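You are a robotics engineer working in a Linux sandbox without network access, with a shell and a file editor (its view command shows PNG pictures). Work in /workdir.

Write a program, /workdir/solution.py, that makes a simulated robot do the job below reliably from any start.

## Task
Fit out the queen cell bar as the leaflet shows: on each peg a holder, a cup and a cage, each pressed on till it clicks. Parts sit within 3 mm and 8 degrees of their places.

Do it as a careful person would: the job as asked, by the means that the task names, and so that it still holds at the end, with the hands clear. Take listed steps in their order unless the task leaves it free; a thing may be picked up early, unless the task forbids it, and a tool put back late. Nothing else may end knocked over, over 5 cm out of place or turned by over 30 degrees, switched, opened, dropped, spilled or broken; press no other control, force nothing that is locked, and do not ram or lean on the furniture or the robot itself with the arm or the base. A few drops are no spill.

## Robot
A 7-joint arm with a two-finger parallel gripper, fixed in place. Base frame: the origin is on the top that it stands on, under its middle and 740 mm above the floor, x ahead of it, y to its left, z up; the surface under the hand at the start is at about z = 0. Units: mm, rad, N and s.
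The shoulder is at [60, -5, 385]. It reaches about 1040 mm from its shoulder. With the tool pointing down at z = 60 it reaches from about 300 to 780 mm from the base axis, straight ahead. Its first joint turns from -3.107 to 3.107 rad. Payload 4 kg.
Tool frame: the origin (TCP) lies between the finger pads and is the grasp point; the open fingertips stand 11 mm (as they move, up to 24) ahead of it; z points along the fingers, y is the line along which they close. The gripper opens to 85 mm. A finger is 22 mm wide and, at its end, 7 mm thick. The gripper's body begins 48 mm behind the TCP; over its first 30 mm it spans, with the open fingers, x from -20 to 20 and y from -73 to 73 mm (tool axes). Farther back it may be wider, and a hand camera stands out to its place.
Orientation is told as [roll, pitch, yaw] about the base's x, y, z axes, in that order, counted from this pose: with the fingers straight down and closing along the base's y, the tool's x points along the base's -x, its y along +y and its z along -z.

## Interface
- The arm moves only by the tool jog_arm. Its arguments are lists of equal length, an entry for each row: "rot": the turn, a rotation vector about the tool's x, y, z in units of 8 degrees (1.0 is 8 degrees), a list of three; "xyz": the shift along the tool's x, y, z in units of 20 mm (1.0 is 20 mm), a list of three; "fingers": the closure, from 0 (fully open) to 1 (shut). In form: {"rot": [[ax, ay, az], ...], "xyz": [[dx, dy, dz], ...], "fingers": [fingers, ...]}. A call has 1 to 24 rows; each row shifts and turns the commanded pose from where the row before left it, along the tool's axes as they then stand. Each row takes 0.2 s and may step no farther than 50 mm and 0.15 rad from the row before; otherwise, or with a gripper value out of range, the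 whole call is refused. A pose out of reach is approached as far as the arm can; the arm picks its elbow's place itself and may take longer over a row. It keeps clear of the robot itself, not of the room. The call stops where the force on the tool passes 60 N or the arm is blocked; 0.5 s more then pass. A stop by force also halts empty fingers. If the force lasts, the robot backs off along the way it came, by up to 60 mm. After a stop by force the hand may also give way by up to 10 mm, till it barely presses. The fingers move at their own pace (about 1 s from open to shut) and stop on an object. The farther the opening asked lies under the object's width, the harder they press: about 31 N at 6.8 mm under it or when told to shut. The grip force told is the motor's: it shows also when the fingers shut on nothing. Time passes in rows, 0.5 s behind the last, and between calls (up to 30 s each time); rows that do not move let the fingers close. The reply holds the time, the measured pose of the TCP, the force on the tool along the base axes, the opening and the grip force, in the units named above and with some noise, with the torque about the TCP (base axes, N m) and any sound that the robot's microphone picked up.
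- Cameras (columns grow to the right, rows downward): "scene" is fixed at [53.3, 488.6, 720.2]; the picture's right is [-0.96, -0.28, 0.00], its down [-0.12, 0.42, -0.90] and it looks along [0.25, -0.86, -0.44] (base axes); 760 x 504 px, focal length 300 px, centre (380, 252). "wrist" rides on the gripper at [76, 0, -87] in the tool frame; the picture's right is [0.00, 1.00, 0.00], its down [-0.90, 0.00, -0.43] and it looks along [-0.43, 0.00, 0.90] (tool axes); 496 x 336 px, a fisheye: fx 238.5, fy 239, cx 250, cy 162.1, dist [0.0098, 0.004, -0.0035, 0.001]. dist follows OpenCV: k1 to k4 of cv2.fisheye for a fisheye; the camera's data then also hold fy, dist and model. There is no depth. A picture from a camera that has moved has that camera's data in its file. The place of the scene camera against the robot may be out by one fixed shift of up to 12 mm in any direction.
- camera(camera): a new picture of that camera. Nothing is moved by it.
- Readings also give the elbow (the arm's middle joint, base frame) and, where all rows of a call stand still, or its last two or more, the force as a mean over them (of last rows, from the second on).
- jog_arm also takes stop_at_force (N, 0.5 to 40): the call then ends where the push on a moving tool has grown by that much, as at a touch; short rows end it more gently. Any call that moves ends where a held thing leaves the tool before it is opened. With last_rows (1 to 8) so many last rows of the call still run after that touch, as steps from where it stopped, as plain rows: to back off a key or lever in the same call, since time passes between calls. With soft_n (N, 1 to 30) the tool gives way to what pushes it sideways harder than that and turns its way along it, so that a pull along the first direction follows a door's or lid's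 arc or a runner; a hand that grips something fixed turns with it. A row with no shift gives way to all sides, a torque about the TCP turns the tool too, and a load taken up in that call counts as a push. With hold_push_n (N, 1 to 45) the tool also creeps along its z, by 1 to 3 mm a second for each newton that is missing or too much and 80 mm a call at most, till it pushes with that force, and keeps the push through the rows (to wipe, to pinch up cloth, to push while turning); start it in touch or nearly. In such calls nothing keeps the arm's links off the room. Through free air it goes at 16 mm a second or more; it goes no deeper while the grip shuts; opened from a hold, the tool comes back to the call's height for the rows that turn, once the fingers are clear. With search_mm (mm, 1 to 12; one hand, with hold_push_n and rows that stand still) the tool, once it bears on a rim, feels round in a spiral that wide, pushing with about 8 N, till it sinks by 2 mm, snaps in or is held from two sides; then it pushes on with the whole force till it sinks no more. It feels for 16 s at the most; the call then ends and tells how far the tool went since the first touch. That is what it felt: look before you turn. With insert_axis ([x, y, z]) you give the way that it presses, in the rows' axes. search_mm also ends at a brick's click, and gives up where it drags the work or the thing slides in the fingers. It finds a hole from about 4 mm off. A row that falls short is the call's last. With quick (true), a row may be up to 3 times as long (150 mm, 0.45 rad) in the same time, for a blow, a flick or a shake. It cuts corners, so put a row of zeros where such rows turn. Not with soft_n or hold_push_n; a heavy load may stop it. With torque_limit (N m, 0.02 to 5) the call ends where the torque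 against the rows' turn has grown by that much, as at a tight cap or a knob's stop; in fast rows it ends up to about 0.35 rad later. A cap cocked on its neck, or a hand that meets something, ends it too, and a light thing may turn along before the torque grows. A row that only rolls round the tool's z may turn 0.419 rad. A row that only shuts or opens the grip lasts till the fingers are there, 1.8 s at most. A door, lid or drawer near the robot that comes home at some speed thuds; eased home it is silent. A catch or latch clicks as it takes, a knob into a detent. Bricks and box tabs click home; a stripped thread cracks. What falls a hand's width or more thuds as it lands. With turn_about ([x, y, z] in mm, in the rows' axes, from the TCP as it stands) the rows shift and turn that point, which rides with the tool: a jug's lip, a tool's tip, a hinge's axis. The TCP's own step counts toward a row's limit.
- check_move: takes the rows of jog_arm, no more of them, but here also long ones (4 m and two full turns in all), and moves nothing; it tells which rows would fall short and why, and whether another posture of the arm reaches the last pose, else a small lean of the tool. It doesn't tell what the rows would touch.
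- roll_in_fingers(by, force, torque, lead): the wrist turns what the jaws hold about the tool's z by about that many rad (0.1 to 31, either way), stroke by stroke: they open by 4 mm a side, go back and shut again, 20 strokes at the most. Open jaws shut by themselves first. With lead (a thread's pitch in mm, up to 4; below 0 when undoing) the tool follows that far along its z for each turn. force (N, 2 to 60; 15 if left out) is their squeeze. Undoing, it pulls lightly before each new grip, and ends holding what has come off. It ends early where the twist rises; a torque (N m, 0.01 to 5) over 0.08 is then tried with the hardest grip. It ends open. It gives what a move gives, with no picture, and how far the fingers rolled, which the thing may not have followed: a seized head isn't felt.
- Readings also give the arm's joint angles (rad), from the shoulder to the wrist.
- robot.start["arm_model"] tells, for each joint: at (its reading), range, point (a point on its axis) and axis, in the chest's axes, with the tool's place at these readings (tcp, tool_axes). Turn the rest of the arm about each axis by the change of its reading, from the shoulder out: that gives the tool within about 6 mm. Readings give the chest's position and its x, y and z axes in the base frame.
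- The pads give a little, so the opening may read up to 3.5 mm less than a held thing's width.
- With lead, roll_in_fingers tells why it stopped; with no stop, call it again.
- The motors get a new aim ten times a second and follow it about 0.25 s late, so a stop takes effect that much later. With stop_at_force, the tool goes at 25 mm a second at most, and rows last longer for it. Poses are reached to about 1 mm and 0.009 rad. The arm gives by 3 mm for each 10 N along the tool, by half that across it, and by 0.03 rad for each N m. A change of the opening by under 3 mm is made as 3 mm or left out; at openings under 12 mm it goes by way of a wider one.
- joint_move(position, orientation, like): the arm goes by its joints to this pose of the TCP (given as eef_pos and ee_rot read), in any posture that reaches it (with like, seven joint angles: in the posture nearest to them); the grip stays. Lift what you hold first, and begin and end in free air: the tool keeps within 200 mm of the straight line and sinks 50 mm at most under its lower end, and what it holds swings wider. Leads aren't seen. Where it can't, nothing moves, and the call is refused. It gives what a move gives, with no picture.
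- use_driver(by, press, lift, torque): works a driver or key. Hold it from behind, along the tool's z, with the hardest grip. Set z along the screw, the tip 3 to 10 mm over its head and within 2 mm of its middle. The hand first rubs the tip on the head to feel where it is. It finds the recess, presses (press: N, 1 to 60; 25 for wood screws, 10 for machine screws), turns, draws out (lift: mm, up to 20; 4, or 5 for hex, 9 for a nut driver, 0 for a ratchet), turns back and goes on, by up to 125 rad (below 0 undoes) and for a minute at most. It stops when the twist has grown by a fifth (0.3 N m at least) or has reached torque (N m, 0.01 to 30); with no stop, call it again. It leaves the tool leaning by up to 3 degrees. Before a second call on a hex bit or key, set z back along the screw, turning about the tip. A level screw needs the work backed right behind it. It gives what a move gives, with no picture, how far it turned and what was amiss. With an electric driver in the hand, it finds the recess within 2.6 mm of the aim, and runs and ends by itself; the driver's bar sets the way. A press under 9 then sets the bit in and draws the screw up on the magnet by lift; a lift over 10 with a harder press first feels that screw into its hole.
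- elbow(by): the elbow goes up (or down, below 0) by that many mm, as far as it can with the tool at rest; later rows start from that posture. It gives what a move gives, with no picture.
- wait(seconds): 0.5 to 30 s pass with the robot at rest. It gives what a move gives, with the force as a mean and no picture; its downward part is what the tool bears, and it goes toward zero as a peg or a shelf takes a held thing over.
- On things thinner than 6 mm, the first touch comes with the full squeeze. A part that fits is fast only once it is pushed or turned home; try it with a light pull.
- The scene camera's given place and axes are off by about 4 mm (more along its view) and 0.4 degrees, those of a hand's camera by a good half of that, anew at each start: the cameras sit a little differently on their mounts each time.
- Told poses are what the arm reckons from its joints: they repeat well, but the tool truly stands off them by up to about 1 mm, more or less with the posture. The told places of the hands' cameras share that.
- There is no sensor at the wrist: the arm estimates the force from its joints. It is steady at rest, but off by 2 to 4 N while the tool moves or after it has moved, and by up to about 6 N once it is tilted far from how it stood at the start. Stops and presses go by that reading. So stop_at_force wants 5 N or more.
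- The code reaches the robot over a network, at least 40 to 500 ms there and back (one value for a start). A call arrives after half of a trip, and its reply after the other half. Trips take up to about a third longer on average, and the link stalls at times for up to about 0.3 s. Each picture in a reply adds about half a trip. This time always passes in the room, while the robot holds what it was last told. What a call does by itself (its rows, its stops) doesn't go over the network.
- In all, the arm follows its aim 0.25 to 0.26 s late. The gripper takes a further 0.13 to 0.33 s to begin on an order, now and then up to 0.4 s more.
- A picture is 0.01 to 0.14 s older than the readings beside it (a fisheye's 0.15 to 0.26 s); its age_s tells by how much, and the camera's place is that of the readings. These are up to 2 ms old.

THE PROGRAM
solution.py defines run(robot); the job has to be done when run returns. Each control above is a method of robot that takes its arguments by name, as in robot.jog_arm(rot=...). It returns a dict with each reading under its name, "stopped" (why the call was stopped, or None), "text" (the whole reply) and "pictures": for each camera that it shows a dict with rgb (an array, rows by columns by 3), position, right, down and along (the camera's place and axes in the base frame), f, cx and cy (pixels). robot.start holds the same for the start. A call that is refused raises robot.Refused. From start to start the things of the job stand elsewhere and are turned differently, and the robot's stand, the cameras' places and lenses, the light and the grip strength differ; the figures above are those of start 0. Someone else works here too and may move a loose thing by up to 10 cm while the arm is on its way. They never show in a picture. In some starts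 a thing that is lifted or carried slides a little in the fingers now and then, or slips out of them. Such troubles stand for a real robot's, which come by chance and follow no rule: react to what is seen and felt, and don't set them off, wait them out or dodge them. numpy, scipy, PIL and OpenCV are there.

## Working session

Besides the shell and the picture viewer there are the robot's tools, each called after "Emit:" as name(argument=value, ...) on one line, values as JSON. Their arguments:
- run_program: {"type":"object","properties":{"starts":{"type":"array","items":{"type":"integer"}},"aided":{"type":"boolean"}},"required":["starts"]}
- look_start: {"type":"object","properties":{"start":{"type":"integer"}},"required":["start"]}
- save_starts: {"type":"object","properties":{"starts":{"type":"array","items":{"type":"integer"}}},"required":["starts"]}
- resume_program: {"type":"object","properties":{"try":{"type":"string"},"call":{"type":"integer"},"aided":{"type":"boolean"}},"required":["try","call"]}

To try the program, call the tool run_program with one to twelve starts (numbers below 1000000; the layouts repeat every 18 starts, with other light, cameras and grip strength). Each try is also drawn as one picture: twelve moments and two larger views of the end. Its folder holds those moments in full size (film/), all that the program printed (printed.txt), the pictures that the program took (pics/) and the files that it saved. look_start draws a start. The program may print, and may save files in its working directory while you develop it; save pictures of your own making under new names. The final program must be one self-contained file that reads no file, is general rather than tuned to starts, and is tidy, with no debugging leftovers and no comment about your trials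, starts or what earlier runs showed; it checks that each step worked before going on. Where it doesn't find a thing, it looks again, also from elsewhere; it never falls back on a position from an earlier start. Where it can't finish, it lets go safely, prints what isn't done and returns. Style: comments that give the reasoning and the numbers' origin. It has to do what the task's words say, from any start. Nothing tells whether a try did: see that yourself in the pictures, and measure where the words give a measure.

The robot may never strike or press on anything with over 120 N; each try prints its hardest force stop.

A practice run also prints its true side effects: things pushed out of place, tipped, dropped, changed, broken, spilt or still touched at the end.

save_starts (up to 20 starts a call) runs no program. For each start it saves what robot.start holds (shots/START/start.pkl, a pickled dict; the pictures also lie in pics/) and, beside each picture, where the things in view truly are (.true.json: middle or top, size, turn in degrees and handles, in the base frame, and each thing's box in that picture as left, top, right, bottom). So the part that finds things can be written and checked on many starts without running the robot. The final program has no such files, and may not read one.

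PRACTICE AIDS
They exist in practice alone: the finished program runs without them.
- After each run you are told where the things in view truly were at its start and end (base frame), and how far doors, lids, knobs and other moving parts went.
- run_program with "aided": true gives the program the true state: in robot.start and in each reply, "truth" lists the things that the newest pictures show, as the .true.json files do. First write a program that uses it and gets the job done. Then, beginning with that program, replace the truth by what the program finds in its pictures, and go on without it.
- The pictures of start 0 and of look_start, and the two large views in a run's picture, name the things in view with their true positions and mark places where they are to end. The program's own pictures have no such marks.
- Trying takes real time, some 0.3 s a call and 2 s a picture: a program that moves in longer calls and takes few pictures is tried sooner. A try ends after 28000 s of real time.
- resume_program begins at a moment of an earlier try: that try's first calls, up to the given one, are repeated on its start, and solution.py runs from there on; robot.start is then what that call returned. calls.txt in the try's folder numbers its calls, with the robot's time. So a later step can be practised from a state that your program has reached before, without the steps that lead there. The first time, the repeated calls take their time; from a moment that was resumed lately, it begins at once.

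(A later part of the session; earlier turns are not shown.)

```bash
cd /workdir; ls; wc -l src/*.py; cat build.sh
```

```text
L
Q
ba0.py
bar0.py
base.py
build.sh
cal.pkl
cal2.pkl
cam.py
data.py
det.sh
dev_tail.py
draw.py
ed.py
lay.py
lib.py
mc.py
mont.py
mp.py
old
pics
rooms.pkl
runs
shots
solution.py
src
start0
summ.py
t1.py
t2.py
t3.py
t_acc.py
t_acc2.py
t_board.py
t_cal.py
t_col.py
t_det.py
t_dim.py
t_ex.py
t_held.py
t_lat.py
t_lat2.py
t_m.py
t_miss.py
t_plan.py
t_room.py
t_sl.py
t_slide.py
t_y.py
tmp
x1.py
x13.py
x16.py
x21.py
  149 src/a_head.py
  109 src/b_view.py
   82 src/c_bar.py
  183 src/d_parts.py
   67 src/e_room.py
  109 src/f_hand.py
   77 src/g_grasp.py
  108 src/h_arm.py
  356 src/j_job.py
 1240 total
#!/bin/bash
# build.sh -> lib.py (clean program); build.sh dev [extra] -> solution.py with logging; build.sh final -> clean solution.py
cd /workdir; cat src/[a-y]_*.py > lib.py
if [ "$1" = dev ]; then cat lib.py dev_tail.py $2 > solution.py; fi
if [ "$1" = final ]; then cp lib.py solution.py; fi
```

```bash
cd /workdir; cat src/a_head.py src/b_view.py src/c_bar.py
```

```text
"""Fit out the queen cell bar: four holders, then four cups, then four cages, as the leaflet numbers them.

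The scene camera finds the bar roughly. The hand camera then measures the bar and its own mounting error
on the nail heads beside the pegs, and maps the table. Each part is looked at again just before it is
taken, lowered on to its place under a force guard, pressed till it snaps and looked at once more.
A part that can be taken only with a leaning hand (far off, close to the robot, or fallen over) is first
stood on a free spot and then taken from straight above.

Lengths are in mm, angles in rad and forces in N, all in the base frame unless a name says otherwise.
"""
from dataclasses import dataclass, replace
from itertools import islice

import cv2
import numpy as np
from scipy import ndimage
from scipy.optimize import least_squares
from scipy.spatial.transform import Rotation

UP = np.array([0.0, 0.0, 1.0])

# The bar, measured in rectified pictures: a white lath with four brown plates, clamped on a board.
PITCH = 54.0
PEG_OFFSETS = PITCH * np.array([-1.5, -0.5, 0.5, 1.5])
BOARD_Z, PLATE_Z = 10.0, 36.0
NAILS = np.array([[s + 10.0 * k, 9.0 * k] for s in PEG_OFFSETS for k in (-1, 1)])
# Its outline as boxes: middle along the bar, half length, half width, height.
BOARD, LATH, CLAMPS = (0, 145, 35, BOARD_Z), (0, 124, 13, PLATE_Z), ((-120, 12, 21, 40), (120, 12, 21, 40))

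# The leaflet is an A3 sheet that leans back on a stand.
LEAFLET_LENGTH, LEAFLET_LEAN = 420.0, np.radians(27)

# The arm, from its arm_model, and the plate that it stands on (ranges of x, y and z), from pictures.
SHOULDER = np.array([60.0, 0.0, 385.0])
UPPER_ARM, FOREARM, WRIST_TO_TCP = 420.8, 314.4, 309.5
ROBOT_PLATE = ((50, 130), (-115, 245), (80, 100))
PAD_WIDTH = 22.0
STIFFNESS = np.array([4.0, 4.0, 2.0])       # N for each mm that the tool is sent into something, as measured

# A fallen part is turned by taking it at this lean and leaning on by a right angle. At the one end the
# camera, at the other the wrist, just stays clear of the table.
QUARTER_TURN = (np.radians(-30), np.radians(90))


@dataclass(frozen=True)
class Kind:
    """A kind of part: a stack of cylinders, measured in close pictures. Heights count from its foot."""
    name: str
    sections: tuple     # (from, to, radius) of each cylinder
    grip_z: float       # where the fingertips go
    grip_width: float   # what the opening reads when it is held there
    seat_z: float       # the foot's height over the plate when it is home
    stroke: float       # how far it goes from the rim of its seat till it is home
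    lying_slope: float  # the slope of its axis when it lies on its side

    @property
    def height(self):
        return self.sections[-1][1]

    @property
    def radius(self):
        return max(r for _, _, r in self.sections)


HOLDER = Kind("holder", ((0, 4, 12.6), (4, 20, 9.5)), 6.0, 19.1, 0.0, 8.0, -0.21)
CUP = Kind("cup", ((0, 7, 4.6), (7, 17, 6.0)), 10.0, 12.2, 13.0, 7.0, 0.0)
CAGE = Kind("cage", ((0, 16, 12.8), (16, 72, 12.0)), 45.0, 23.8, 4.0, 16.0, 0.0)
KINDS = (HOLDER, CUP, CAGE)


def unit(v):
    return v / (np.linalg.norm(v, axis=-1, keepdims=True) + 1e-12)


def heading(angle):
    """The level unit vector at this angle from the base's x."""
    return np.stack([np.cos(angle), np.sin(angle), np.zeros_like(angle)], axis=-1)


def turn(rotvec):
    return Rotation.from_rotvec(rotvec).as_matrix()


def grid(xs, ys, zs):
    """All the points with these coordinates; the corners of a box if there are two of each."""
    return np.stack(np.meshgrid(xs, ys, zs), axis=-1).reshape(-1, 3).astype(float)


def nearest_turn(angle, near):
    """The angle, changed by whole turns so as to lie nearest to another."""
    return near + (angle - near + np.pi) % (2 * np.pi) - np.pi


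@dataclass(eq=False)
class Part:
    """A part somewhere: its middle, its axis from foot to top, and whether that axis is known for sure."""
    kind: Kind
    middle: np.ndarray
    axis: np.ndarray
    sure: bool = False

    @property
    def lying(self):
        """Whether it lies or leans."""
        return abs(self.axis[2]) < 0.99

    @property
    def ready(self):
        """Whether it stands upright on the table."""
        return self.axis[2] > 0.99 and self.at(0)[2] < 3

    def at(self, height):
        """The point on the axis at this height over the foot."""
        return self.middle + (height - self.kind.height / 2) * self.axis

    def gap_to(self, other):
        """The level distance between two parts, each taken as wide as its widest rim."""
        cores = [np.linspace(p.at(min(p.kind.radius, p.kind.height / 2)),
                             p.at(max(p.kind.height - p.kind.radius, p.kind.height / 2)), 5)[:, :2]
                 for p in (self, other)]
        return np.linalg.norm(cores[0][:, None] - cores[1], axis=-1).min() - self.kind.radius - other.kind.radius

    def rims(self, count=24):
        """Rings of points along each cylinder, one array for each."""
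        u = unit(np.cross(self.axis, (0.6, 0.48, 0.64)))
        v = np.cross(self.axis, u)
        t = np.linspace(0, 2 * np.pi, count, endpoint=False)[:, None]
        circle = np.cos(t) * u + np.sin(t) * v
        return [np.vstack([self.at(h) + r * circle for h in np.linspace(low, high, 2 + (high - low) // 10)])
                for low, high, r in self.kind.sections]


@dataclass
class Frame:
    """A frame on the table: the bar's (at its middle) or the leaflet's (at the middle of its foot)."""
    x: float
    y: float
    yaw: float

    def point(self, along, across=0.0, z=0.0):
        c, s = np.cos(self.yaw), np.sin(self.yaw)
        along, across, z = np.broadcast_arrays(along, across, z)
        return np.stack([self.x + c * along - s * across, self.y + s * along + c * across, z], axis=-1)

    def local(self, points):
        """Along, across and height of points given in the base frame."""
        c, s = np.cos(self.yaw), np.sin(self.yaw)
        dx, dy = points[..., 0] - self.x, points[..., 1] - self.y
        return c * dx + s * dy, c * dy - s * dx, points[..., 2]


# ---------------------------------------------------------------------------------------------- pictures

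class View:
    """A picture and its camera. `mount` corrects the told pose: a shift and a turn in the camera's axes."""

    def __init__(self, picture, mount=np.zeros(6)):
        self.told_position = np.asarray(picture["position"], float)
        u, _, vt = np.linalg.svd(np.array([picture[k] for k in ("right", "down", "along")], float).T)
        self.told_axes = u @ vt
        self.set_mount(mount)
        self.focal = np.array([picture["f"], picture.get("fy", picture["f"])], float)
        self.centre = np.array([picture["cx"], picture["cy"]], float)
        self.rgb = np.asarray(picture["rgb"], np.float32) + 1
        self.rgb /= self.grey()

    def grey(self):
        return self.rgb.mean() / 2

    def set_mount(self, mount):
        self.position = self.told_position + self.told_axes @ mount[:3]
        self.axes = self.told_axes @ turn(mount[3:])

    def project(self, points):
        v = (points - self.position) @ self.axes
        return v[..., :2] / np.maximum(v[..., 2:], 1.0) * self.focal + self.centre

    def seen_at(self, image, points):
        """The values of an image of this view at points in space; 0 outside the picture."""
        return sample(image, self.project(points))


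class HandView(View):
    """A picture of the fisheye on the hand. `tool` is the TCP's position and axes in the camera's told frame."""

    def __init__(self, picture, mount, tool, opening):
        super().__init__(picture, mount)
        self.distortion = [*picture["dist"][::-1], 1.0]
        self.tool_position = self.told_position + self.told_axes @ tool[0]
        self.tool_axes = self.told_axes @ tool[1]
        self.opening = opening
        red, green, blue = cv2.split(np.log(cv2.GaussianBlur(self.rgb, (0, 0), 0.7)))
        self.warmth, self.yellowness = red - green, green - blue
        overexposed = np.asarray(picture["rgb"])[..., 0] > 245      # there the red is more than it reads
        self.warmth[overexposed] = np.maximum(self.warmth[overexposed], 0.05)
        self.lit = ~grown(cv2.blur(self.rgb[..., 1], (5, 5)) < 0.4, 3)     # all but the black corners
        # The teal table's warmth is about -0.3; that of everything on it is 0 or more.
        self.table = self.lit & (self.warmth < -0.12)

    def grey(self):
        """The gripper's palm fills the bottom middle of every picture and serves as a grey card."""
        rows, columns = self.rgb.shape[:2]
        return self.rgb[rows - 12:, columns * 2 // 5:columns * 3 // 5].mean(axis=(0, 1))

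    def from_tool(self, points):
        return self.tool_position + points @ self.tool_axes.T

    def stretch(self, theta):
        return np.polyval(self.distortion, theta * theta)

    def project(self, points):
        v = (points - self.position) @ self.axes
        r = np.hypot(v[..., 0], v[..., 1]) + 1e-9
        theta = np.arctan2(r, v[..., 2])
        return v[..., :2] * (theta * self.stretch(theta) / r)[..., None] * self.focal + self.centre

    def on_level(self, pixels, z):
        """Where the rays through these pixels reach the height z."""
        m = (np.asarray(pixels, float) - self.centre) / self.focal
        r = np.linalg.norm(m, axis=-1, keepdims=True) + 1e-9
        theta = r / self.stretch(r / self.stretch(r))
        rays = np.concatenate([m / r * np.sin(theta), np.cos(theta)], axis=-1) @ self.axes.T
        return self.position + rays * (z - self.position[2]) / np.minimum(rays[..., 2:], -1e-3)

    def paint(self, bodies):
        """The mask of some convex bodies, each given by points on it."""
        return filled_hulls(map(self.project, bodies), self.lit.shape) > 0


def filled_hulls(point_sets, shape):
    mask = np.zeros(shape, np.float32)
    for pixels in point_sets:
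        cv2.fillConvexPoly(mask, cv2.convexHull(np.round(pixels * 16).astype(np.int32)), 1, shift=4)
    return mask


def sample(image, pixels):
    """An image's values at any array of pixels. OpenCV wants them in rows of limited length."""
    count = pixels.size // 2
    rows = np.zeros((count // 1024 + 1, 1024, 2), np.float32)
    rows.reshape(-1, 2)[:count] = pixels.reshape(-1, 2)
    values = cv2.remap(np.asarray(image, np.float32), rows, None, cv2.INTER_LINEAR)
    return values.reshape(-1, *image.shape[2:])[:count].reshape(pixels.shape[:-1] + image.shape[2:])


def grown(mask, pixels):
    kernel = cv2.getStructuringElement(cv2.MORPH_ELLIPSE, (2 * pixels + 1,) * 2)
    return cv2.dilate(mask.astype(np.uint8), kernel) > 0


def closed(mask):
    """The mask with its small holes filled."""
    return ~grown(~grown(mask, 2), 2)


def peak_offset(before, at, after):
    """Where a parabola through three evenly spaced values peaks, in steps from the middle one."""
    return np.clip(0.5 * (before - after) / np.minimum(before + after - 2 * at, -1e-9), -0.5, 0.5)


# ----------------------------------------------------------------------------------------------- the bar

def find_bar(view, around, reach, yaws, step):
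    """Search for the lath's pattern of brown and white within `reach` of a frame; None if it isn't there."""
    best_score, best = 6.0, None        # the pattern has 8 edges, worth 1 each; other things score up to 5
    plate, gap = round(20 / step), round(PITCH / 2 / step)
    ticks = step * np.arange(-round((reach + 130) / step), round((reach + 130) / step) + 1)
    along, across = np.meshgrid(ticks, ticks[np.abs(ticks) < reach + 15])
    for yaw in yaws:
        frame = Frame(around.x, around.y, around.yaw + yaw)
        rgb = view.seen_at(view.rgb, frame.point(along, across, PLATE_Z - 1)) + 0.05
        red, green, blue = cv2.split(np.log(cv2.blur(rgb, (plate, round(24 / step)))))
        warmth, light = red - green, (green + blue) / 2
        edges = sum(np.tanh((np.roll(light, k, 1) - light) / 0.4) * (np.abs(np.roll(warmth, k, 1) - 0.04) < 0.18)
                    for k in (-gap, gap)) * np.clip(warmth / 0.06, 0, 1)
        score = sum(np.roll(edges, round(s / step), 1) for s in PEG_OFFSETS) * (np.abs(along) < reach)
        at = np.unravel_index(score.argmax(), score.shape)
        if score[at] > best_score:
            best_score, best = score[at], Frame(*frame.point(along[at], across[at])[:2], frame.yaw)
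    return best


def find_nails(view, bar):
    """The nail heads that a close view shows, as (number, pixel). `bar` may be off by 7 mm and 2 degrees."""
    step = 0.25
    along, across = np.meshgrid(np.arange(-104, 104, step), np.arange(-24, 24, step))
    light = np.log(view.seen_at(view.rgb.mean(axis=2), bar.point(along, across, PLATE_Z)) + 0.05)
    # A nail head, 2 mm wide, is brighter than its surroundings in every direction: the weaker of the two
    # curvatures tells it from the plates' edges. It also lies on a dark plate.
    xx, yy, xy = (ndimage.gaussian_filter(light, 0.8 / step, order=o) for o in ((0, 2), (2, 0), (1, 1)))
    spot = np.maximum(-(xx + yy) / 2 - np.hypot((xx - yy) / 2, xy), 0) / step ** 2

    def cells(points):
        return tuple(np.round((points[..., k] - ticks[0, 0]) / step).astype(int)
                     for k, ticks in ((1, across), (0, along)))

    # First the eight together, so that a glint can't pass for one of them.
    slack = np.sqrt(ndimage.maximum_filter(spot, 5))
    shifts = np.mgrid[-8:8.1:0.5, -8:8.1:0.5].reshape(2, -1).T
    patterns = np.array([NAILS @ turn(yaw * UP)[:2, :2].T * scale + shifts[:, None]
                         for yaw in np.radians(np.arange(-2.4, 2.5, 0.3))
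                         for scale in (0.98, 0.99, 1.0, 1.01, 1.02)]).reshape(-1, len(NAILS), 2)
    pattern = patterns[slack[cells(patterns)].sum(axis=1).argmax()]
    nails = []
    for number, (row, column) in enumerate(zip(*cells(pattern))):
        patch = spot[row - 6:row + 7, column - 6:column + 7]
        i, j = np.unravel_index(patch.argmax(), patch.shape)
        if 0 < i < 12 and 0 < j < 12 and patch[i, j] > 0.012:
            s = along[0, column - 6 + j] + step * peak_offset(*patch[i, j - 1:j + 2])
            t = across[row - 6 + i, 0] + step * peak_offset(*patch[i - 1:i + 2, j])
            nails.append((number, view.project(bar.point(s, t, PLATE_Z))))
    return nails


def calibrate(views, bar):
    """Fit the bar's frame and the hand camera's mounting error to the nails, seen with the hand turned
    different ways. Returns both, or None if fewer than three views agree."""
    sightings = [(view, find_nails(view, bar)) for view in views]
    sightings = [(view, NAILS[[n for n, _ in nails]], np.array([pixel for _, pixel in nails]))
                 for view, nails in sightings if nails]
    spread = np.array([2.5] * 3 + [0.004] * 3)      # how far the hand camera is said to be off

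    def misses(x):
        for view, nails, pixels in sightings:
            view.set_mount(x[:6] * spread)
            yield view.project(Frame(*x[6:]).point(*nails.T, PLATE_Z)) - pixels

    fit = least_squares(lambda x: np.concatenate([x[:6], *(m.ravel() / 0.4 for m in misses(x))]),
                        [0] * 6 + [bar.x, bar.y, bar.yaw], loss="soft_l1", x_scale=[1] * 8 + [0.01])
    if sum(np.sum(np.linalg.norm(m, axis=1) < 1.2) >= 3 for m in misses(fit.x)) < 3:
        return None
    return Frame(*fit.x[6:]), fit.x[:6] * spread


def finger_middle(views):
    """Where along the tool's y the gap between the open fingers appears. Its edges are the pads' far edges."""
    y, z = np.meshgrid(np.arange(-48, 48.01, 0.1), np.arange(-15, 5, 0.2))
    gap = views[0].seen_at(np.any([view.table for view in views], axis=0),
                           views[0].from_tool(np.dstack([np.full_like(y, -11), y, z])))
    return float(np.sum(gap * y) / np.sum(gap))
```

```bash
cd /workdir; cat src/d_parts.py src/e_room.py src/f_hand.py
```

```text
# --------------------------------------------------------------------------------------------- the parts

def odd_on_board(view, bar, clear):
    """Between the clamps the board has one hue all along, in light and in shade. Where not, something is on it."""
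    mask = clear & view.paint(bar_bodies(bar, (0, 100, *BOARD[2:]))) & ~view.paint(bar_bodies(bar, LATH))
    strips = np.round(bar.local(view.on_level(np.argwhere(mask)[:, ::-1], BOARD_Z))[1])
    hue = (view.warmth + view.yellowness)[mask]
    for strip in np.unique(strips):
        hue[strips == strip] -= np.median(hue[strips == strip])
    mask[mask] = np.abs(hue) > 0.06
    return mask


class Scan:
    """What a view tells about parts. `likeness` holds an image for each kind: 1 where its colour shows, -1 where
    the table shows, and about 0 on the hand, the bar, the `known` parts and all else that may hide one."""

    def __init__(self, view, bar, known):
        self.view = view
        warmth, yellowness = view.warmth, view.yellowness
        clear = view.lit & ~grown(view.paint([rim for part in known for rim in part.rims()]), 3)
        # Warmth and yellowness as measured: cages 0.2 and 0.4 to 0.7, holders 0.06 and 0.17, cups 0.3 and 0.27.
        yellow = closed(clear & (yellowness > 0.3) & (warmth > 0.02) & (warmth < 0.75 * yellowness))
        clear &= yellow | ~grown(view.paint(finger_bodies(view) + bar_bodies(bar, *CLAMPS)), 1)
        dull = clear & ~view.table & ~grown(yellow, 2)
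        bar_mask = view.paint(bar_bodies(bar, BOARD, LATH))
        on_bar, off_bar = dull & bar_mask, dull & ~grown(bar_mask, 1)
        # A small holder's yellowness is thinned by the table round it; the leaflet's paper has up to 0.1.
        large = grown(cv2.erode(np.uint8(~view.table), np.ones((41, 41))), 30)
        cream = off_bar & (warmth < 0.14) & (yellowness > np.where(large, 0.125, 0.06))
        brown = off_bar & (warmth > 0.12) & (warmth > 0.7 * yellowness)
        # On the bar the colours lie closer together, so they count from the board's: a holder is 0.2 less red
        # (the lath 0.1), and a cup is 0.17 richer or more.
        if on_bar.any():
            redder, richer = (v - np.percentile(v[on_bar], 75) for v in (warmth - yellowness, warmth + yellowness))
            cream |= on_bar & (redder < -0.155) & (warmth > -0.02)
            brown |= on_bar & ((richer > 0.1) | odd_on_board(view, bar, on_bar)) & ~grown(cream, 2)
        self.stuff = closed(off_bar | yellow)
        self.masks = {HOLDER: closed(cream), CUP: closed(brown), CAGE: yellow}
        cover = self.cover()
        self.likeness = {}
        for kind, mask in self.masks.items():
            match = np.where(bar_mask & ~mask, -0.1, grown(mask, 2))
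            self.likeness[kind] = np.float32(clear * (cover * match + cover - 1))

    def cover(self):
        """The share of each pixel that is not table. Red beyond the table's ratio to green is nil on the table
        in light and in shade, and blur mixes it evenly, so that edges are found to a fraction of a pixel."""
        view = self.view
        red, green, _ = cv2.split(cv2.GaussianBlur(view.rgb, (0, 0), 0.6))
        excess = red - green * np.exp(np.median(view.warmth[view.table]) if view.table.any() else 0)
        share = np.clip(excess / np.maximum(ndimage.maximum_filter(excess, 5), 0.2), 0, 1)
        return np.where(grown(view.table, 2), share * grown(~view.table, 2), 1)

    def blobs(self, kind):
        """The middles of the patches that have about a kind's colour and size, and bare ground round them."""
        _, labels, stats, middles = cv2.connectedComponentsWithStats(self.masks[kind].astype(np.uint8))
        distance = np.linalg.norm(self.view.on_level(middles, kind.height / 2) - self.view.position, axis=1)
        size = stats[:, cv2.CC_STAT_AREA] * (distance / self.view.focal[0]) ** 2 / (2 * kind.radius * kind.height)
        patches = ((i, grown(labels == i, 3)) for i in np.flatnonzero((size > 0.25) & (size < 2.5)))
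        return middles[[i for i, patch in patches if np.median(self.likeness[kind][grown(patch, 2) & ~patch]) < 0]]

    def overlap(self, part, shifts):
        """For each shift of a part: the pixels of its colour that its silhouette covers, less the bare ones."""
        view, zoom = self.view, 3
        rims = [view.project(rim) for rim in part.rims()]
        corner, size = np.vstack(rims).min(axis=0), np.ptp(np.vstack(rims), axis=0)
        stencil = filled_hulls([zoom * (rim - corner) for rim in rims], (zoom * size[::-1] + 2).astype(int))
        moves = zoom * (view.project(part.middle + shifts) - view.project(part.middle))
        margin = int(np.abs(moves).max()) + 1
        window = cv2.warpAffine(self.likeness[part.kind], np.column_stack([zoom * np.eye(2), margin - zoom * corner]),
                                np.add(stencil.shape[::-1], 2 * margin))
        return sample(cv2.matchTemplate(window, stencil, cv2.TM_CCORR), moves + margin) / zoom ** 2

    def covers(self, point):
        return self.view.seen_at(self.view.lit, point) > 0.5

    def shows(self, part):
        """About 1 if the part is seen whole, with bare ground round it; 0 if it is hidden; -1 if it is not there."""
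        if not self.covers(part.middle):
            return 0.0
        inside = self.view.paint(part.rims())
        likeness = self.likeness[part.kind]
        filled, bare = np.mean(likeness[inside] > 0), np.mean(likeness[inside] < -0.7)
        framed = np.mean(likeness[grown(inside, 3) & ~grown(inside, 1)] < 0)
        return filled ** 2 * framed - bare


def rise(bar, part, shifts):
    """How far a part has to go up or down, after each of these shifts, to rest on the table or on the bar."""
    along, across, z = bar.local(np.vstack(part.rims(12)) + shifts[:, None])
    ground = [height * ((np.abs(along - middle) < length - 1.5) & (np.abs(across) < width - 1.5))
              for middle, length, width, height in (BOARD, LATH, *CLAMPS)]
    return np.max(np.max(ground, axis=0) - z, axis=1, keepdims=True)


def best_fit(scans, guesses, reach, step, bar=None):
    """Of these guesses at a part, each shifted by up to `reach`, the one that fits best. They keep their height
    unless the bar is given."""
    ticks = step * np.arange(-round(reach / step), round(reach / step) + 1)
    level = grid(ticks, ticks, 0)
    scans = [scan for scan in scans if scan.covers(guesses[0].middle)]
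    fits = []
    for guess in guesses:
        shifts = level + rise(bar, guess, level) * UP if bar else level
        # A slight pull toward no shift decides where the pictures don't.
        scores = sum(scan.overlap(guess, shifts) for scan in scans) - 0.02 * np.sum(level ** 2, axis=1)
        fits.append((scores.max(), replace(guess, middle=guess.middle + shifts[scores.argmax()])))
    return max(fits, key=lambda fit: fit[0])[1]


def collar_contrast(view, cage):
    """How much brighter a cage is 12 mm from its foot than at 4 and 20 mm. The open end has a plain collar,
    16 mm long, so that this is positive there. At the closed end the darker mesh begins after 7 mm."""
    facing = unit(np.cross(np.cross(cage.axis, view.position - cage.middle), cage.axis))
    t = np.linspace(-0.6, 0.6, 9)[:, None, None]
    arc = CAGE.radius * (np.cos(t) * facing + np.sin(t) * np.cross(cage.axis, facing))
    end, band, mesh = (view.seen_at(view.rgb[..., 0], cage.at(np.linspace([h - 2], [h + 2], 5)) + arc).mean()
                       for h in (4, 12, 20))
    return np.clip((2 * band - end - mesh) / (band + 0.1), -0.2, 0.2)


def resting_part(scans, bar, kind, spot, propped=False):
    """The part of a kind that rests near a spot: upright, upside down, lying or, if it may be `propped`, aslant."""
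    levels = heading(np.radians(np.arange(0, 360, 20)))
    axes = [UP, -UP, *levels + kind.lying_slope * UP] + propped * [*levels[::2] + UP, *levels[::2] - UP]
    part = best_fit(scans, [Part(kind, spot, unit(axis)) for axis in axes], 9 + kind.height / 6, 1, bar)
    if part.lying:
        axes = [turn(yaw * UP) @ part.axis for yaw in np.linspace(-0.32, 0.32, 17)]
        part = best_fit(scans, [replace(part, axis=axis) for axis in axes], 3, 0.5, bar)
        if propped:
            axes = [unit(part.axis + slope * UP) for slope in np.linspace(-0.5, 0.5, 15)]
            part = best_fit(scans, [replace(part, axis=axis) for axis in axes], 3, 0.5, bar)
    flipped = replace(part, axis=-part.axis)
    if kind is CAGE:        # its silhouette is much the same both ways round
        return max(part, flipped, key=lambda cage: sum(collar_contrast(scan.view, cage) for scan in scans))
    return part


def stands_free(scans, part):
    """Whether the table shows all round a part, in one view or another."""
    ends = np.array([[part.at(0)], [part.at(part.kind.height)]]) * (1, 1, 0)
    rings = ends + (part.kind.radius + 5) * heading(np.radians(np.arange(0, 360, 20)))
    ring = rings[np.sum((rings - ends) * (ends - ends[::-1]), axis=-1) >= 0]        # the outer half of each
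    return np.max([scan.view.seen_at(scan.view.table, ring) for scan in scans], axis=0).min() > 0.5


def find_parts(scans, bar):
    """All the loose parts that these scans agree on, the surest first."""
    found = []
    for kind in KINDS:
        # Each blob gives a ray. Its part is on that ray, at the height of one that stands or of one that lies.
        blobs = [scan.blobs(kind) for scan in scans]
        spots = np.vstack([scan.view.on_level(pixels, z) for scan, pixels in zip(scans, blobs)
                           for z in (kind.height / 2, kind.radius, kind.radius + BOARD_Z, kind.radius + PLATE_Z)])
        votes = sum(scan.view.seen_at(cv2.GaussianBlur(scan.likeness[kind], (0, 0), kind.radius / 6), spots)
                    for scan in scans)
        tried = []
        for spot in spots[np.argsort(-votes)[:np.sum(votes > 1)]]:
            if all(np.linalg.norm(spot - other) > kind.radius + 2 for other in tried):
                part = resting_part(scans, bar, kind, spot)
                tried += [spot, part.middle]
                found.append((sum(scan.shows(part) for scan in scans), part))
    parts = []
    for score, part in sorted(found, key=lambda f: -f[0]):
        # One view is worth 1 at most, and from one side the tin's label can pass for a holder.
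        if score > 1.2 and all(part.gap_to(other) > -6 for other in parts):
            parts.append(part)
    return parts


def has_slid(held, before, after):
    """Whether a part sits otherwise in the fingers than when they shut. It can slide only along the picture's
    columns, so that is where its fine pattern, which the light changes least, is sought again."""
    rows, columns = np.nonzero(~grown(~before.paint(map(before.from_tool, held.rims())), 2))
    old, new = (cv2.GaussianBlur(np.log(view.rgb), (0, 0), 0.8) - cv2.GaussianBlur(np.log(view.rgb), (0, 0), 2.5)
                for view in (before, after))
    shifts = np.arange(-14, 15)         # a pixel is 0.6 mm at the fingertips
    match = np.array([np.corrcoef(old[rows, columns].ravel(), np.roll(new, shift, 0)[rows, columns].ravel())[0, 1]
                      for shift in shifts])
    return match.max() > match[np.abs(shifts) <= 1].max() + 0.03


# --------------------------------------------------------------------------------------------- the table

class TableMap:
    """The table from above: where it is bare, and points on all that stands there besides the parts."""
    CELL = 4.0

    def __init__(self, scans, bar, parts):
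        self.corner = np.array([-100.0, -700.0])
        rows, columns = np.mgrid[:350, :300]
        self.cells = np.dstack([columns, rows, 0 * rows]) * self.CELL + (*self.corner, 0)
        bodies = [rim for part in parts for rim in part.rims()]
        bare = other = paper = 0
        for scan in scans:
            view = scan.view
            stuff = scan.stuff & ~grown(view.paint(bodies), 5)
            white = stuff & (view.rgb[..., 0] > 2) & (view.warmth < 0.12) & (view.yellowness < 0.12)
            seen = view.seen_at(np.dstack([view.table, stuff, white]), self.cells) > 0.5
            bare, other, paper = bare + seen[..., 0], other + seen[..., 1], paper + seen[..., 2]
        self.bare = bare > 0
        self.leaflet = self.find_leaflet(~self.bare & (paper > 0), bar)
        # What is neither table nor known is taken to be as high as the candy tin. Its rim is enough.
        clutter = ndimage.binary_opening(~self.bare & (other > 0), np.ones((3, 3))) & grown(self.bare, 2)
        clutter = self.cells[clutter]
        self.obstacles = [grid(*(np.arange(low, high + 1, 10) for low, high in ROBOT_PLATE))]
        if self.leaflet:
            along, across, _ = self.leaflet.local(clutter)
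            clutter = clutter[(np.abs(along) > LEAFLET_LENGTH / 2 + 12) | (across > 12)]
            along, up, _ = grid(np.linspace(-0.5, 0.5, 43) * LEAFLET_LENGTH, np.arange(0, 301, 10), 0).T
            self.obstacles.append(self.leaflet.point(along, -up * np.sin(LEAFLET_LEAN), up * np.cos(LEAFLET_LEAN)))
        self.obstacles += [clutter + z * UP for z in (20, 40, 60)]
        for middle, length, width, height in (BOARD, LATH, *CLAMPS):
            box = grid(middle + np.linspace(-length, length, length // 3), np.linspace(-width, width, width // 3),
                       np.arange(height, 5, -16))
            self.obstacles.append(bar.point(*box.T))
        self.obstacles = np.vstack(self.obstacles)

    def find_leaflet(self, paper, bar):
        """The leaflet's foot: an edge of its length with paper behind it, and table before and beside it."""
        along, across = np.meshgrid(*[np.arange(-640, 640, self.CELL)] * 2)
        length = round(LEAFLET_LENGTH / self.CELL)
        best_score, best = 2.2, None        # three cues, worth 1 each
        for yaw in np.radians(np.arange(0, 360, 2)):
            frame = Frame(bar.x, bar.y, yaw)
            cells = (frame.point(along, across)[..., :2] - self.corner) / self.CELL
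            bare, white = cv2.split(sample(np.dstack([self.bare, paper]), cells))
            ends = sum(np.roll(cv2.blur(bare, (5, 3)), k * (length // 2 + 3), 1) for k in (-1, 1)) / 2
            score = np.roll(cv2.blur(bare, (length, 3)), -2, 0) + np.roll(cv2.blur(white, (length, 3)) + ends, 2, 0)
            at = np.unravel_index(score.argmax(), score.shape)
            if score[at] > best_score:
                best_score, best = score[at], Frame(*frame.point(along[at], across[at])[:2], yaw)
        return best

    def block(self, spot):
        self.bare &= np.linalg.norm((self.cells - spot)[..., :2], axis=-1) > 60

    def free_spots(self, bar, parts):
        """Spots with bare table round them, the roomiest and nearest first. They keep to the bar's surroundings
        and to this side of the leaflet, since a wall stands behind the table."""
        room = ndimage.distance_transform_edt(self.bare) * self.CELL
        for part in parts:
            room = np.minimum(room, np.linalg.norm((self.cells - part.middle)[..., :2], axis=-1) - part.kind.height / 2)
        spots, room = self.cells[::6, ::6].reshape(-1, 3), room[::6, ::6].ravel()
        distance = np.linalg.norm(spots - bar.point(0), axis=1)
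        fit = (room > 35) & (distance < 330) & (self.leaflet.local(spots)[1] > 60 if self.leaflet else distance < 220)
        return spots[fit][np.argsort((0.15 * distance - np.minimum(room, 70))[fit])]


# ---------------------------------------------------------------------------------------------- the hand

def fingertip(opening):
    """How far the fingertips stand ahead of the TCP; they swing forward as they shut."""
    return float(np.interp(opening, (26, 43, 65, 85), (24, 22.5, 18, 11)))


def hand_boxes(opening):
    """The hand as boxes in the tool frame: x from, x to, |y| from, |y| to, front z. All are open at the back."""
    half, tip = opening / 2, fingertip(opening)
    return np.array([(-11, 11, half, half + 8, tip),            # pads
                     (-11, 11, half, half + 15, tip - 22),      # fingers
                     (-20, 20, half, half + 33, tip - 38),      # their links
                     (-20, 20, 0, 73, -48),                     # knuckles
                     (-47, 47, 0, 47, -70),                     # body and wrist
                     (47, 113, 0, 30, -70),                     # camera
                     (47, 88, 0, 50, -140)])                    # the wrist's housing


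def finger_bodies(view):
    """What the hand camera sees of the hand, as convex bodies in the base frame."""
    return [view.from_tool(grid((x0, x1), (side * y0, side * y1), (front, max(front - 45, -80))))
            for x0, x1, y0, y1, front in hand_boxes(view.opening)[:4] for side in (-1, 1)]


def bar_bodies(bar, *boxes):
    """Boxes of the bar as convex bodies, short enough to keep straight edges in a fisheye picture."""
    bodies = []
    for middle, length, width, height in boxes:
        cuts = np.linspace(middle - length, middle + length, 2 + length // 15)
        bodies += [bar.point(*grid(ends, (-width, width), (0, height)).T) for ends in zip(cuts, cuts[1:])]
    return bodies


@dataclass(frozen=True, eq=False)
class Pose:
    """A pose of the TCP. `yaw` is where the camera's side of the hand faces; `lean` swings the fingers that way."""
    position: np.ndarray
    yaw: float
    lean: float = 0.0

    @property
    def axes(self):
        return turn(self.yaw * UP) @ turn((0, -self.lean, 0)) @ np.diag([1, -1, -1])

    def shifted(self, shift):
        return Pose(self.position + shift, self.yaw, self.lean)

    def at_height(self, z):
        return self.shifted((z - self.position[2]) * UP)

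    def line_to(self, goal, step):
        """Even steps to the goal, none longer than `step` or turning by more than a row may."""
        shift, yaw, lean = goal.position - self.position, goal.yaw - self.yaw, goal.lean - self.lean
        count = int(max(np.linalg.norm(shift) / step, np.hypot(yaw, lean) / 0.14)) + 1
        return [Pose(self.position + f * shift, self.yaw + f * yaw, self.lean + f * lean)
                for f in np.arange(1, count + 1) / count]


def azimuth(point):
    return float(np.arctan2(point[1] - SHOULDER[1], point[0] - SHOULDER[0]))


def reachable(pose):
    """Whether the elbow and the wrist take this pose well short of their limits."""
    fingers = pose.axes[:, 2]
    wrist = pose.position - WRIST_TO_TCP * fingers
    span = np.linalg.norm(wrist - SHOULDER)
    if not 265 < span < 712:
        return False
    slope = np.arcsin((wrist[2] - SHOULDER[2]) / span) - np.arccos(
        (span ** 2 + FOREARM ** 2 - UPPER_ARM ** 2) / (2 * span * FOREARM))
    forearm = np.cos(slope) * heading(azimuth(wrist)) + np.sin(slope) * UP
    bend = np.arccos(min(fingers @ forearm, 1))
    # Rather than roll its forearm far for a sideways lean, the arm swings its elbow out, where it may meet a wall.
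    return bend < 1.9 and abs(fingers @ heading(azimuth(wrist) + np.pi / 2)) < 0.03 + 0.5 * np.sin(bend)


def within_reach(pose):
    """The pose, shifted toward or away from the robot as far as is needed to reach it."""
    shifts = sorted(range(-300, 301, 10), key=abs)
    return next(filter(reachable, (pose.shifted(s * heading(azimuth(pose.position))) for s in shifts)), pose)


def route(start, goal, z):
    """The corners of a way at this height or over it. The hand turns and crosses the table upright, and leans
    only at the ends: leaning and turning at once would swing the elbow out."""
    ends = [pose.at_height(max(z, pose.position[2])) for pose in (start, goal)]
    return [ends[0], *(within_reach(replace(end, lean=0)) for end in ends if abs(end.lean) > 0.05), ends[1]]


def poses_along(corners, step):
    return [corners[0], *(pose for a, b in zip(corners, corners[1:]) for pose in a.line_to(b, step))]


def clearance(pose, boxes, obstacles):
    """How far the hand's boxes stay from these points; 0 where one is inside."""
    x, y, z = ((obstacles - pose.position) @ pose.axes).T[:, :, None]
    x0, x1, _, y1, front = boxes.T
    outside = np.maximum([np.maximum(x0 - x, x - x1), np.abs(y) - y1, z - front], 0)
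    return float(np.sqrt(np.sum(outside ** 2, axis=0).min(initial=1e4)))


def hang(pose, boxes):
    """How far the lowest corner of these boxes hangs under the TCP."""
    x0, x1, _, _, front = boxes.T
    return float(np.max(front * np.cos(pose.lean) - np.array([x0, x1]) * np.sin(pose.lean)))
```

```bash
cd /workdir; cat src/g_grasp.py src/h_arm.py
```

```text
@dataclass
class Grasp:
    """A way to take a part. `tip` is the change of lean that turns it toward upright before it is put down,
    and `aside` shifts the pads along their width, away from something that it lies against."""
    part: Part
    yaw: float
    lean: float
    tip: float = 0.0
    aside: float = 0.0

    @property
    def direct(self):
        """Whether the part can go straight to the bar in this grip."""
        return self.part.ready and self.lean == 0

    @property
    def endwise(self):
        return abs(heading(self.yaw + np.pi / 2) @ self.part.axis) > 0.7

    @property
    def width(self):
        return self.part.kind.height if self.endwise else self.part.kind.grip_width

    @property
    def opening(self):
        """6 mm of room on each side: thrice the error of a part's place."""
        return max(self.width, 2 * self.part.kind.radius) + 12

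    @property
    def pose(self):
        part, kind = self.part, self.part.kind
        # A leaning pad's corner dips under the fingertip's middle. It has to clear the table, both now and
        # when the part is stood up, and a holder's flange too.
        dip = PAD_WIDTH / 2 * abs(np.sin(self.lean))
        upright_dip = PAD_WIDTH / 2 * np.sin(sum(QUARTER_TURN)) if part.lying else dip
        point = part.at(kind.height / 2 if self.endwise else
                        max(kind.grip_z, upright_dip + (5.5 if kind is HOLDER else 1.5)))
        if part.lying or part.axis[2] < 0:
            bottom = np.vstack(part.rims())[:, 2].min()
            wanted = point[2] - 5 if part.lying else bottom + kind.height - 27
            point[2] = max(wanted, (bottom if bottom > 4 else 0) + dip + 1.2)
        pose = Pose(point + self.aside * heading(self.yaw), self.yaw, self.lean)
        return pose.shifted(-fingertip(self.width) * pose.axes[:, 2])


def possible_grasps(part):
    """Grasps of a part, each with a cost that counts the wrist's turn and the handling that is left to do."""
    outward = azimuth(part.middle)
    leans = np.radians([0, 10, -10, 20, -20, 30, -30, 40, -40])
    if part.lying:
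        yaws = nearest_turn(np.arctan2(part.axis[1], part.axis[0]) + np.radians([0, 90, 180, 270]), outward)
        grasps = [Grasp(part, yaws[0], *QUARTER_TURN)] if part.axis[2] < 0.3 else []
    else:
        yaws = outward + np.radians(np.arange(-150, 151, 10))
        grasps = [Grasp(part, yaw, *QUARTER_TURN, aside=2.0) for yaw in yaws if part.axis[2] < 0]
    grasps += [Grasp(part, yaw, lean) for yaw in yaws for lean in leans]
    grasps += [Grasp(part, yaw, 0.0, aside=aside) for yaw in yaws for aside in (-8.0, 8.0) if not part.ready]
    for grasp in grasps:
        if abs(grasp.yaw - outward) < 2.7:      # the last joint turns by 3.1 each way from outward
            handling = 5 * (grasp.lean != 0) + 20 * (not part.ready and not grasp.tip) + 8 * grasp.endwise
            yield handling + 0.6 * (grasp.yaw - outward) ** 2 + 3 * abs(grasp.lean) + abs(grasp.aside), grasp


def best_grasp(part, obstacles):
    """The cheapest grasp within reach and its cost, which rises steeply as the hand comes near to things."""
    obstacles = obstacles[np.linalg.norm((obstacles - part.middle)[:, :2], axis=1) < 320]
    best_cost, best = np.inf, None
    for cost, grasp in sorted(possible_grasps(part), key=lambda g: g[0]):
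        pose, boxes = grasp.pose, hand_boxes(grasp.opening)
        if cost < best_cost and reachable(pose) and reachable(pose.shifted(100 * UP)):
            room = clearance(pose, boxes, obstacles[obstacles[:, 2] > pose.position[2] - hang(pose, boxes)])
            cost += 40 / np.clip(room, 0.1, 15) - 40 / 15
            if room > 1 and cost < best_cost:
                best_cost, best = cost, grasp
    return best_cost, best


# ----------------------------------------------------------------------------------------------- the arm

class Trouble(Exception):
    """A step did not work out."""


class Arm:
    """Moves by rows. `aim` is the pose that the rows so far have led to, `pose` the one that is measured."""
    HOME_AXES = np.diag([-1.0, 1.0, -1.0])      # the tool's axes where ee_rot reads 0

    def __init__(self, robot):
        self.robot = robot
        self.reading = robot.start
        self.opening = 85.0
        self.snaps = 0
        self.aim = Pose(np.zeros(3), 0.0)
        self.aim = self.pose

    @property
    def axes(self):
        return Rotation.from_euler("xyz", self.reading["ee_rot"]).as_matrix() @ self.HOME_AXES

    @property
    def pose(self):
        axes = self.axes
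        yaw = np.arctan2(axes[0, 1], -axes[1, 1])
        return Pose(np.array(self.reading["eef_pos"], float), nearest_turn(yaw, self.aim.yaw),
                    np.arctan2(axes[2, 0], -axes[2, 2]))

    @property
    def height(self):
        return self.reading["eef_pos"][2]

    @property
    def gap(self):
        return self.reading["opening"]

    @property
    def force(self):
        return np.array(self.reading["wrist_force"])

    def note(self, reading):
        self.reading = reading
        # A part snaps as it goes home and pops if it is pulled out again.
        heard = str(reading.get("heard"))
        self.snaps += heard.count("snap") - heard.count("pop")

    def try_move(self, *goals, step=40.0, rest=0, **options):
        """Go through these poses in straight lines, then stand still for `rest` rows. False if it is cut short."""
        poses = poses_along([self.aim, *goals], step)
        poses += poses[-1:] * rest
        for first in range(0, len(poses) - 1, 24):
            leg = poses[first:first + 25]
            rows = list(zip(leg, leg[1:]))
            self.note(self.robot.jog_arm(
                xyz=[((b.position - a.position) @ a.axes / 20).tolist() for a, b in rows],
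                rot=[(Rotation.from_matrix(a.axes.T @ b.axes).as_rotvec(degrees=True) / 8).tolist() for a, b in rows],
                fingers=[1 - self.opening / 85] * len(rows), **options))
            self.aim, text = leg[-1], self.reading["text"]
            if self.reading["stopped"] or "out of reach" in text:
                # After a touch on the way down, the robot's own aim stays on that line; else it is where the tool is.
                self.aim = self.aim.at_height(self.height) if "row's line" in text else self.pose
                if "left the tool" in text:
                    raise Trouble("a part has slipped from the fingers")
                return False
        return True

    def move(self, *goals, **options):
        if not self.try_move(*goals, **options):
            why = self.reading["stopped"] or "out of reach"
            self.note(self.robot.elbow(by=200))     # the arm may have lowered it in trying
            raise Trouble(f"a move was cut short ({why})")

    def lower(self, z, step=1.0):
        """Go straight down to this height or till the tool touches. 6 N is just over the force reading's drift."""
        self.try_move(self.aim.at_height(z), step=step, stop_at_force=6)

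    def feel_in(self):
        """Circle on a rim till the tool sinks in. If that runs out of time, it leaves a load on, which is eased."""
        before = self.force
        if self.try_move(rest=2, hold_push_n=10, search_mm=3):
            self.aim = self.pose.shifted((before - self.force) / STIFFNESS)
            self.move(self.pose.shifted(-3 * UP / STIFFNESS))

    def swing_to(self, pose):
        """Go by the joints, into the posture with the elbow up and the wrist in the middle of its range."""
        like = [azimuth(pose.position), 0.4, 0.0, 1.5, 0.0, 1.2, 0.0]
        orientation = Rotation.from_matrix(pose.axes @ self.HOME_AXES).as_euler("xyz")
        self.note(self.robot.joint_move(position=pose.position.tolist(), orientation=orientation.tolist(), like=like))
        self.aim = pose
        self.aim = self.pose

    def settle(self, tolerance=0.8):
        """Take out what the measured pose differs from the aim. The joints' play leaves 0.6 mm and 0.4 degrees."""
        for _ in range(4):
            shift = (self.aim.position - self.pose.position) @ self.aim.axes
            twist = Rotation.from_matrix(self.axes.T @ self.aim.axes).as_rotvec(degrees=True)
            if np.abs(shift).max() < tolerance and np.abs(twist).max() < 0.65 * tolerance:
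                return
            self.note(self.robot.jog_arm(xyz=[(0.6 * shift / 20).tolist(), [0, 0, 0]],
                                         rot=[(0.6 * twist / 8).tolist(), [0, 0, 0]],
                                         fingers=[1 - self.opening / 85] * 2))

    def set_fingers(self, opening):
        self.opening = float(opening)
        self.try_move(rest=3)
```

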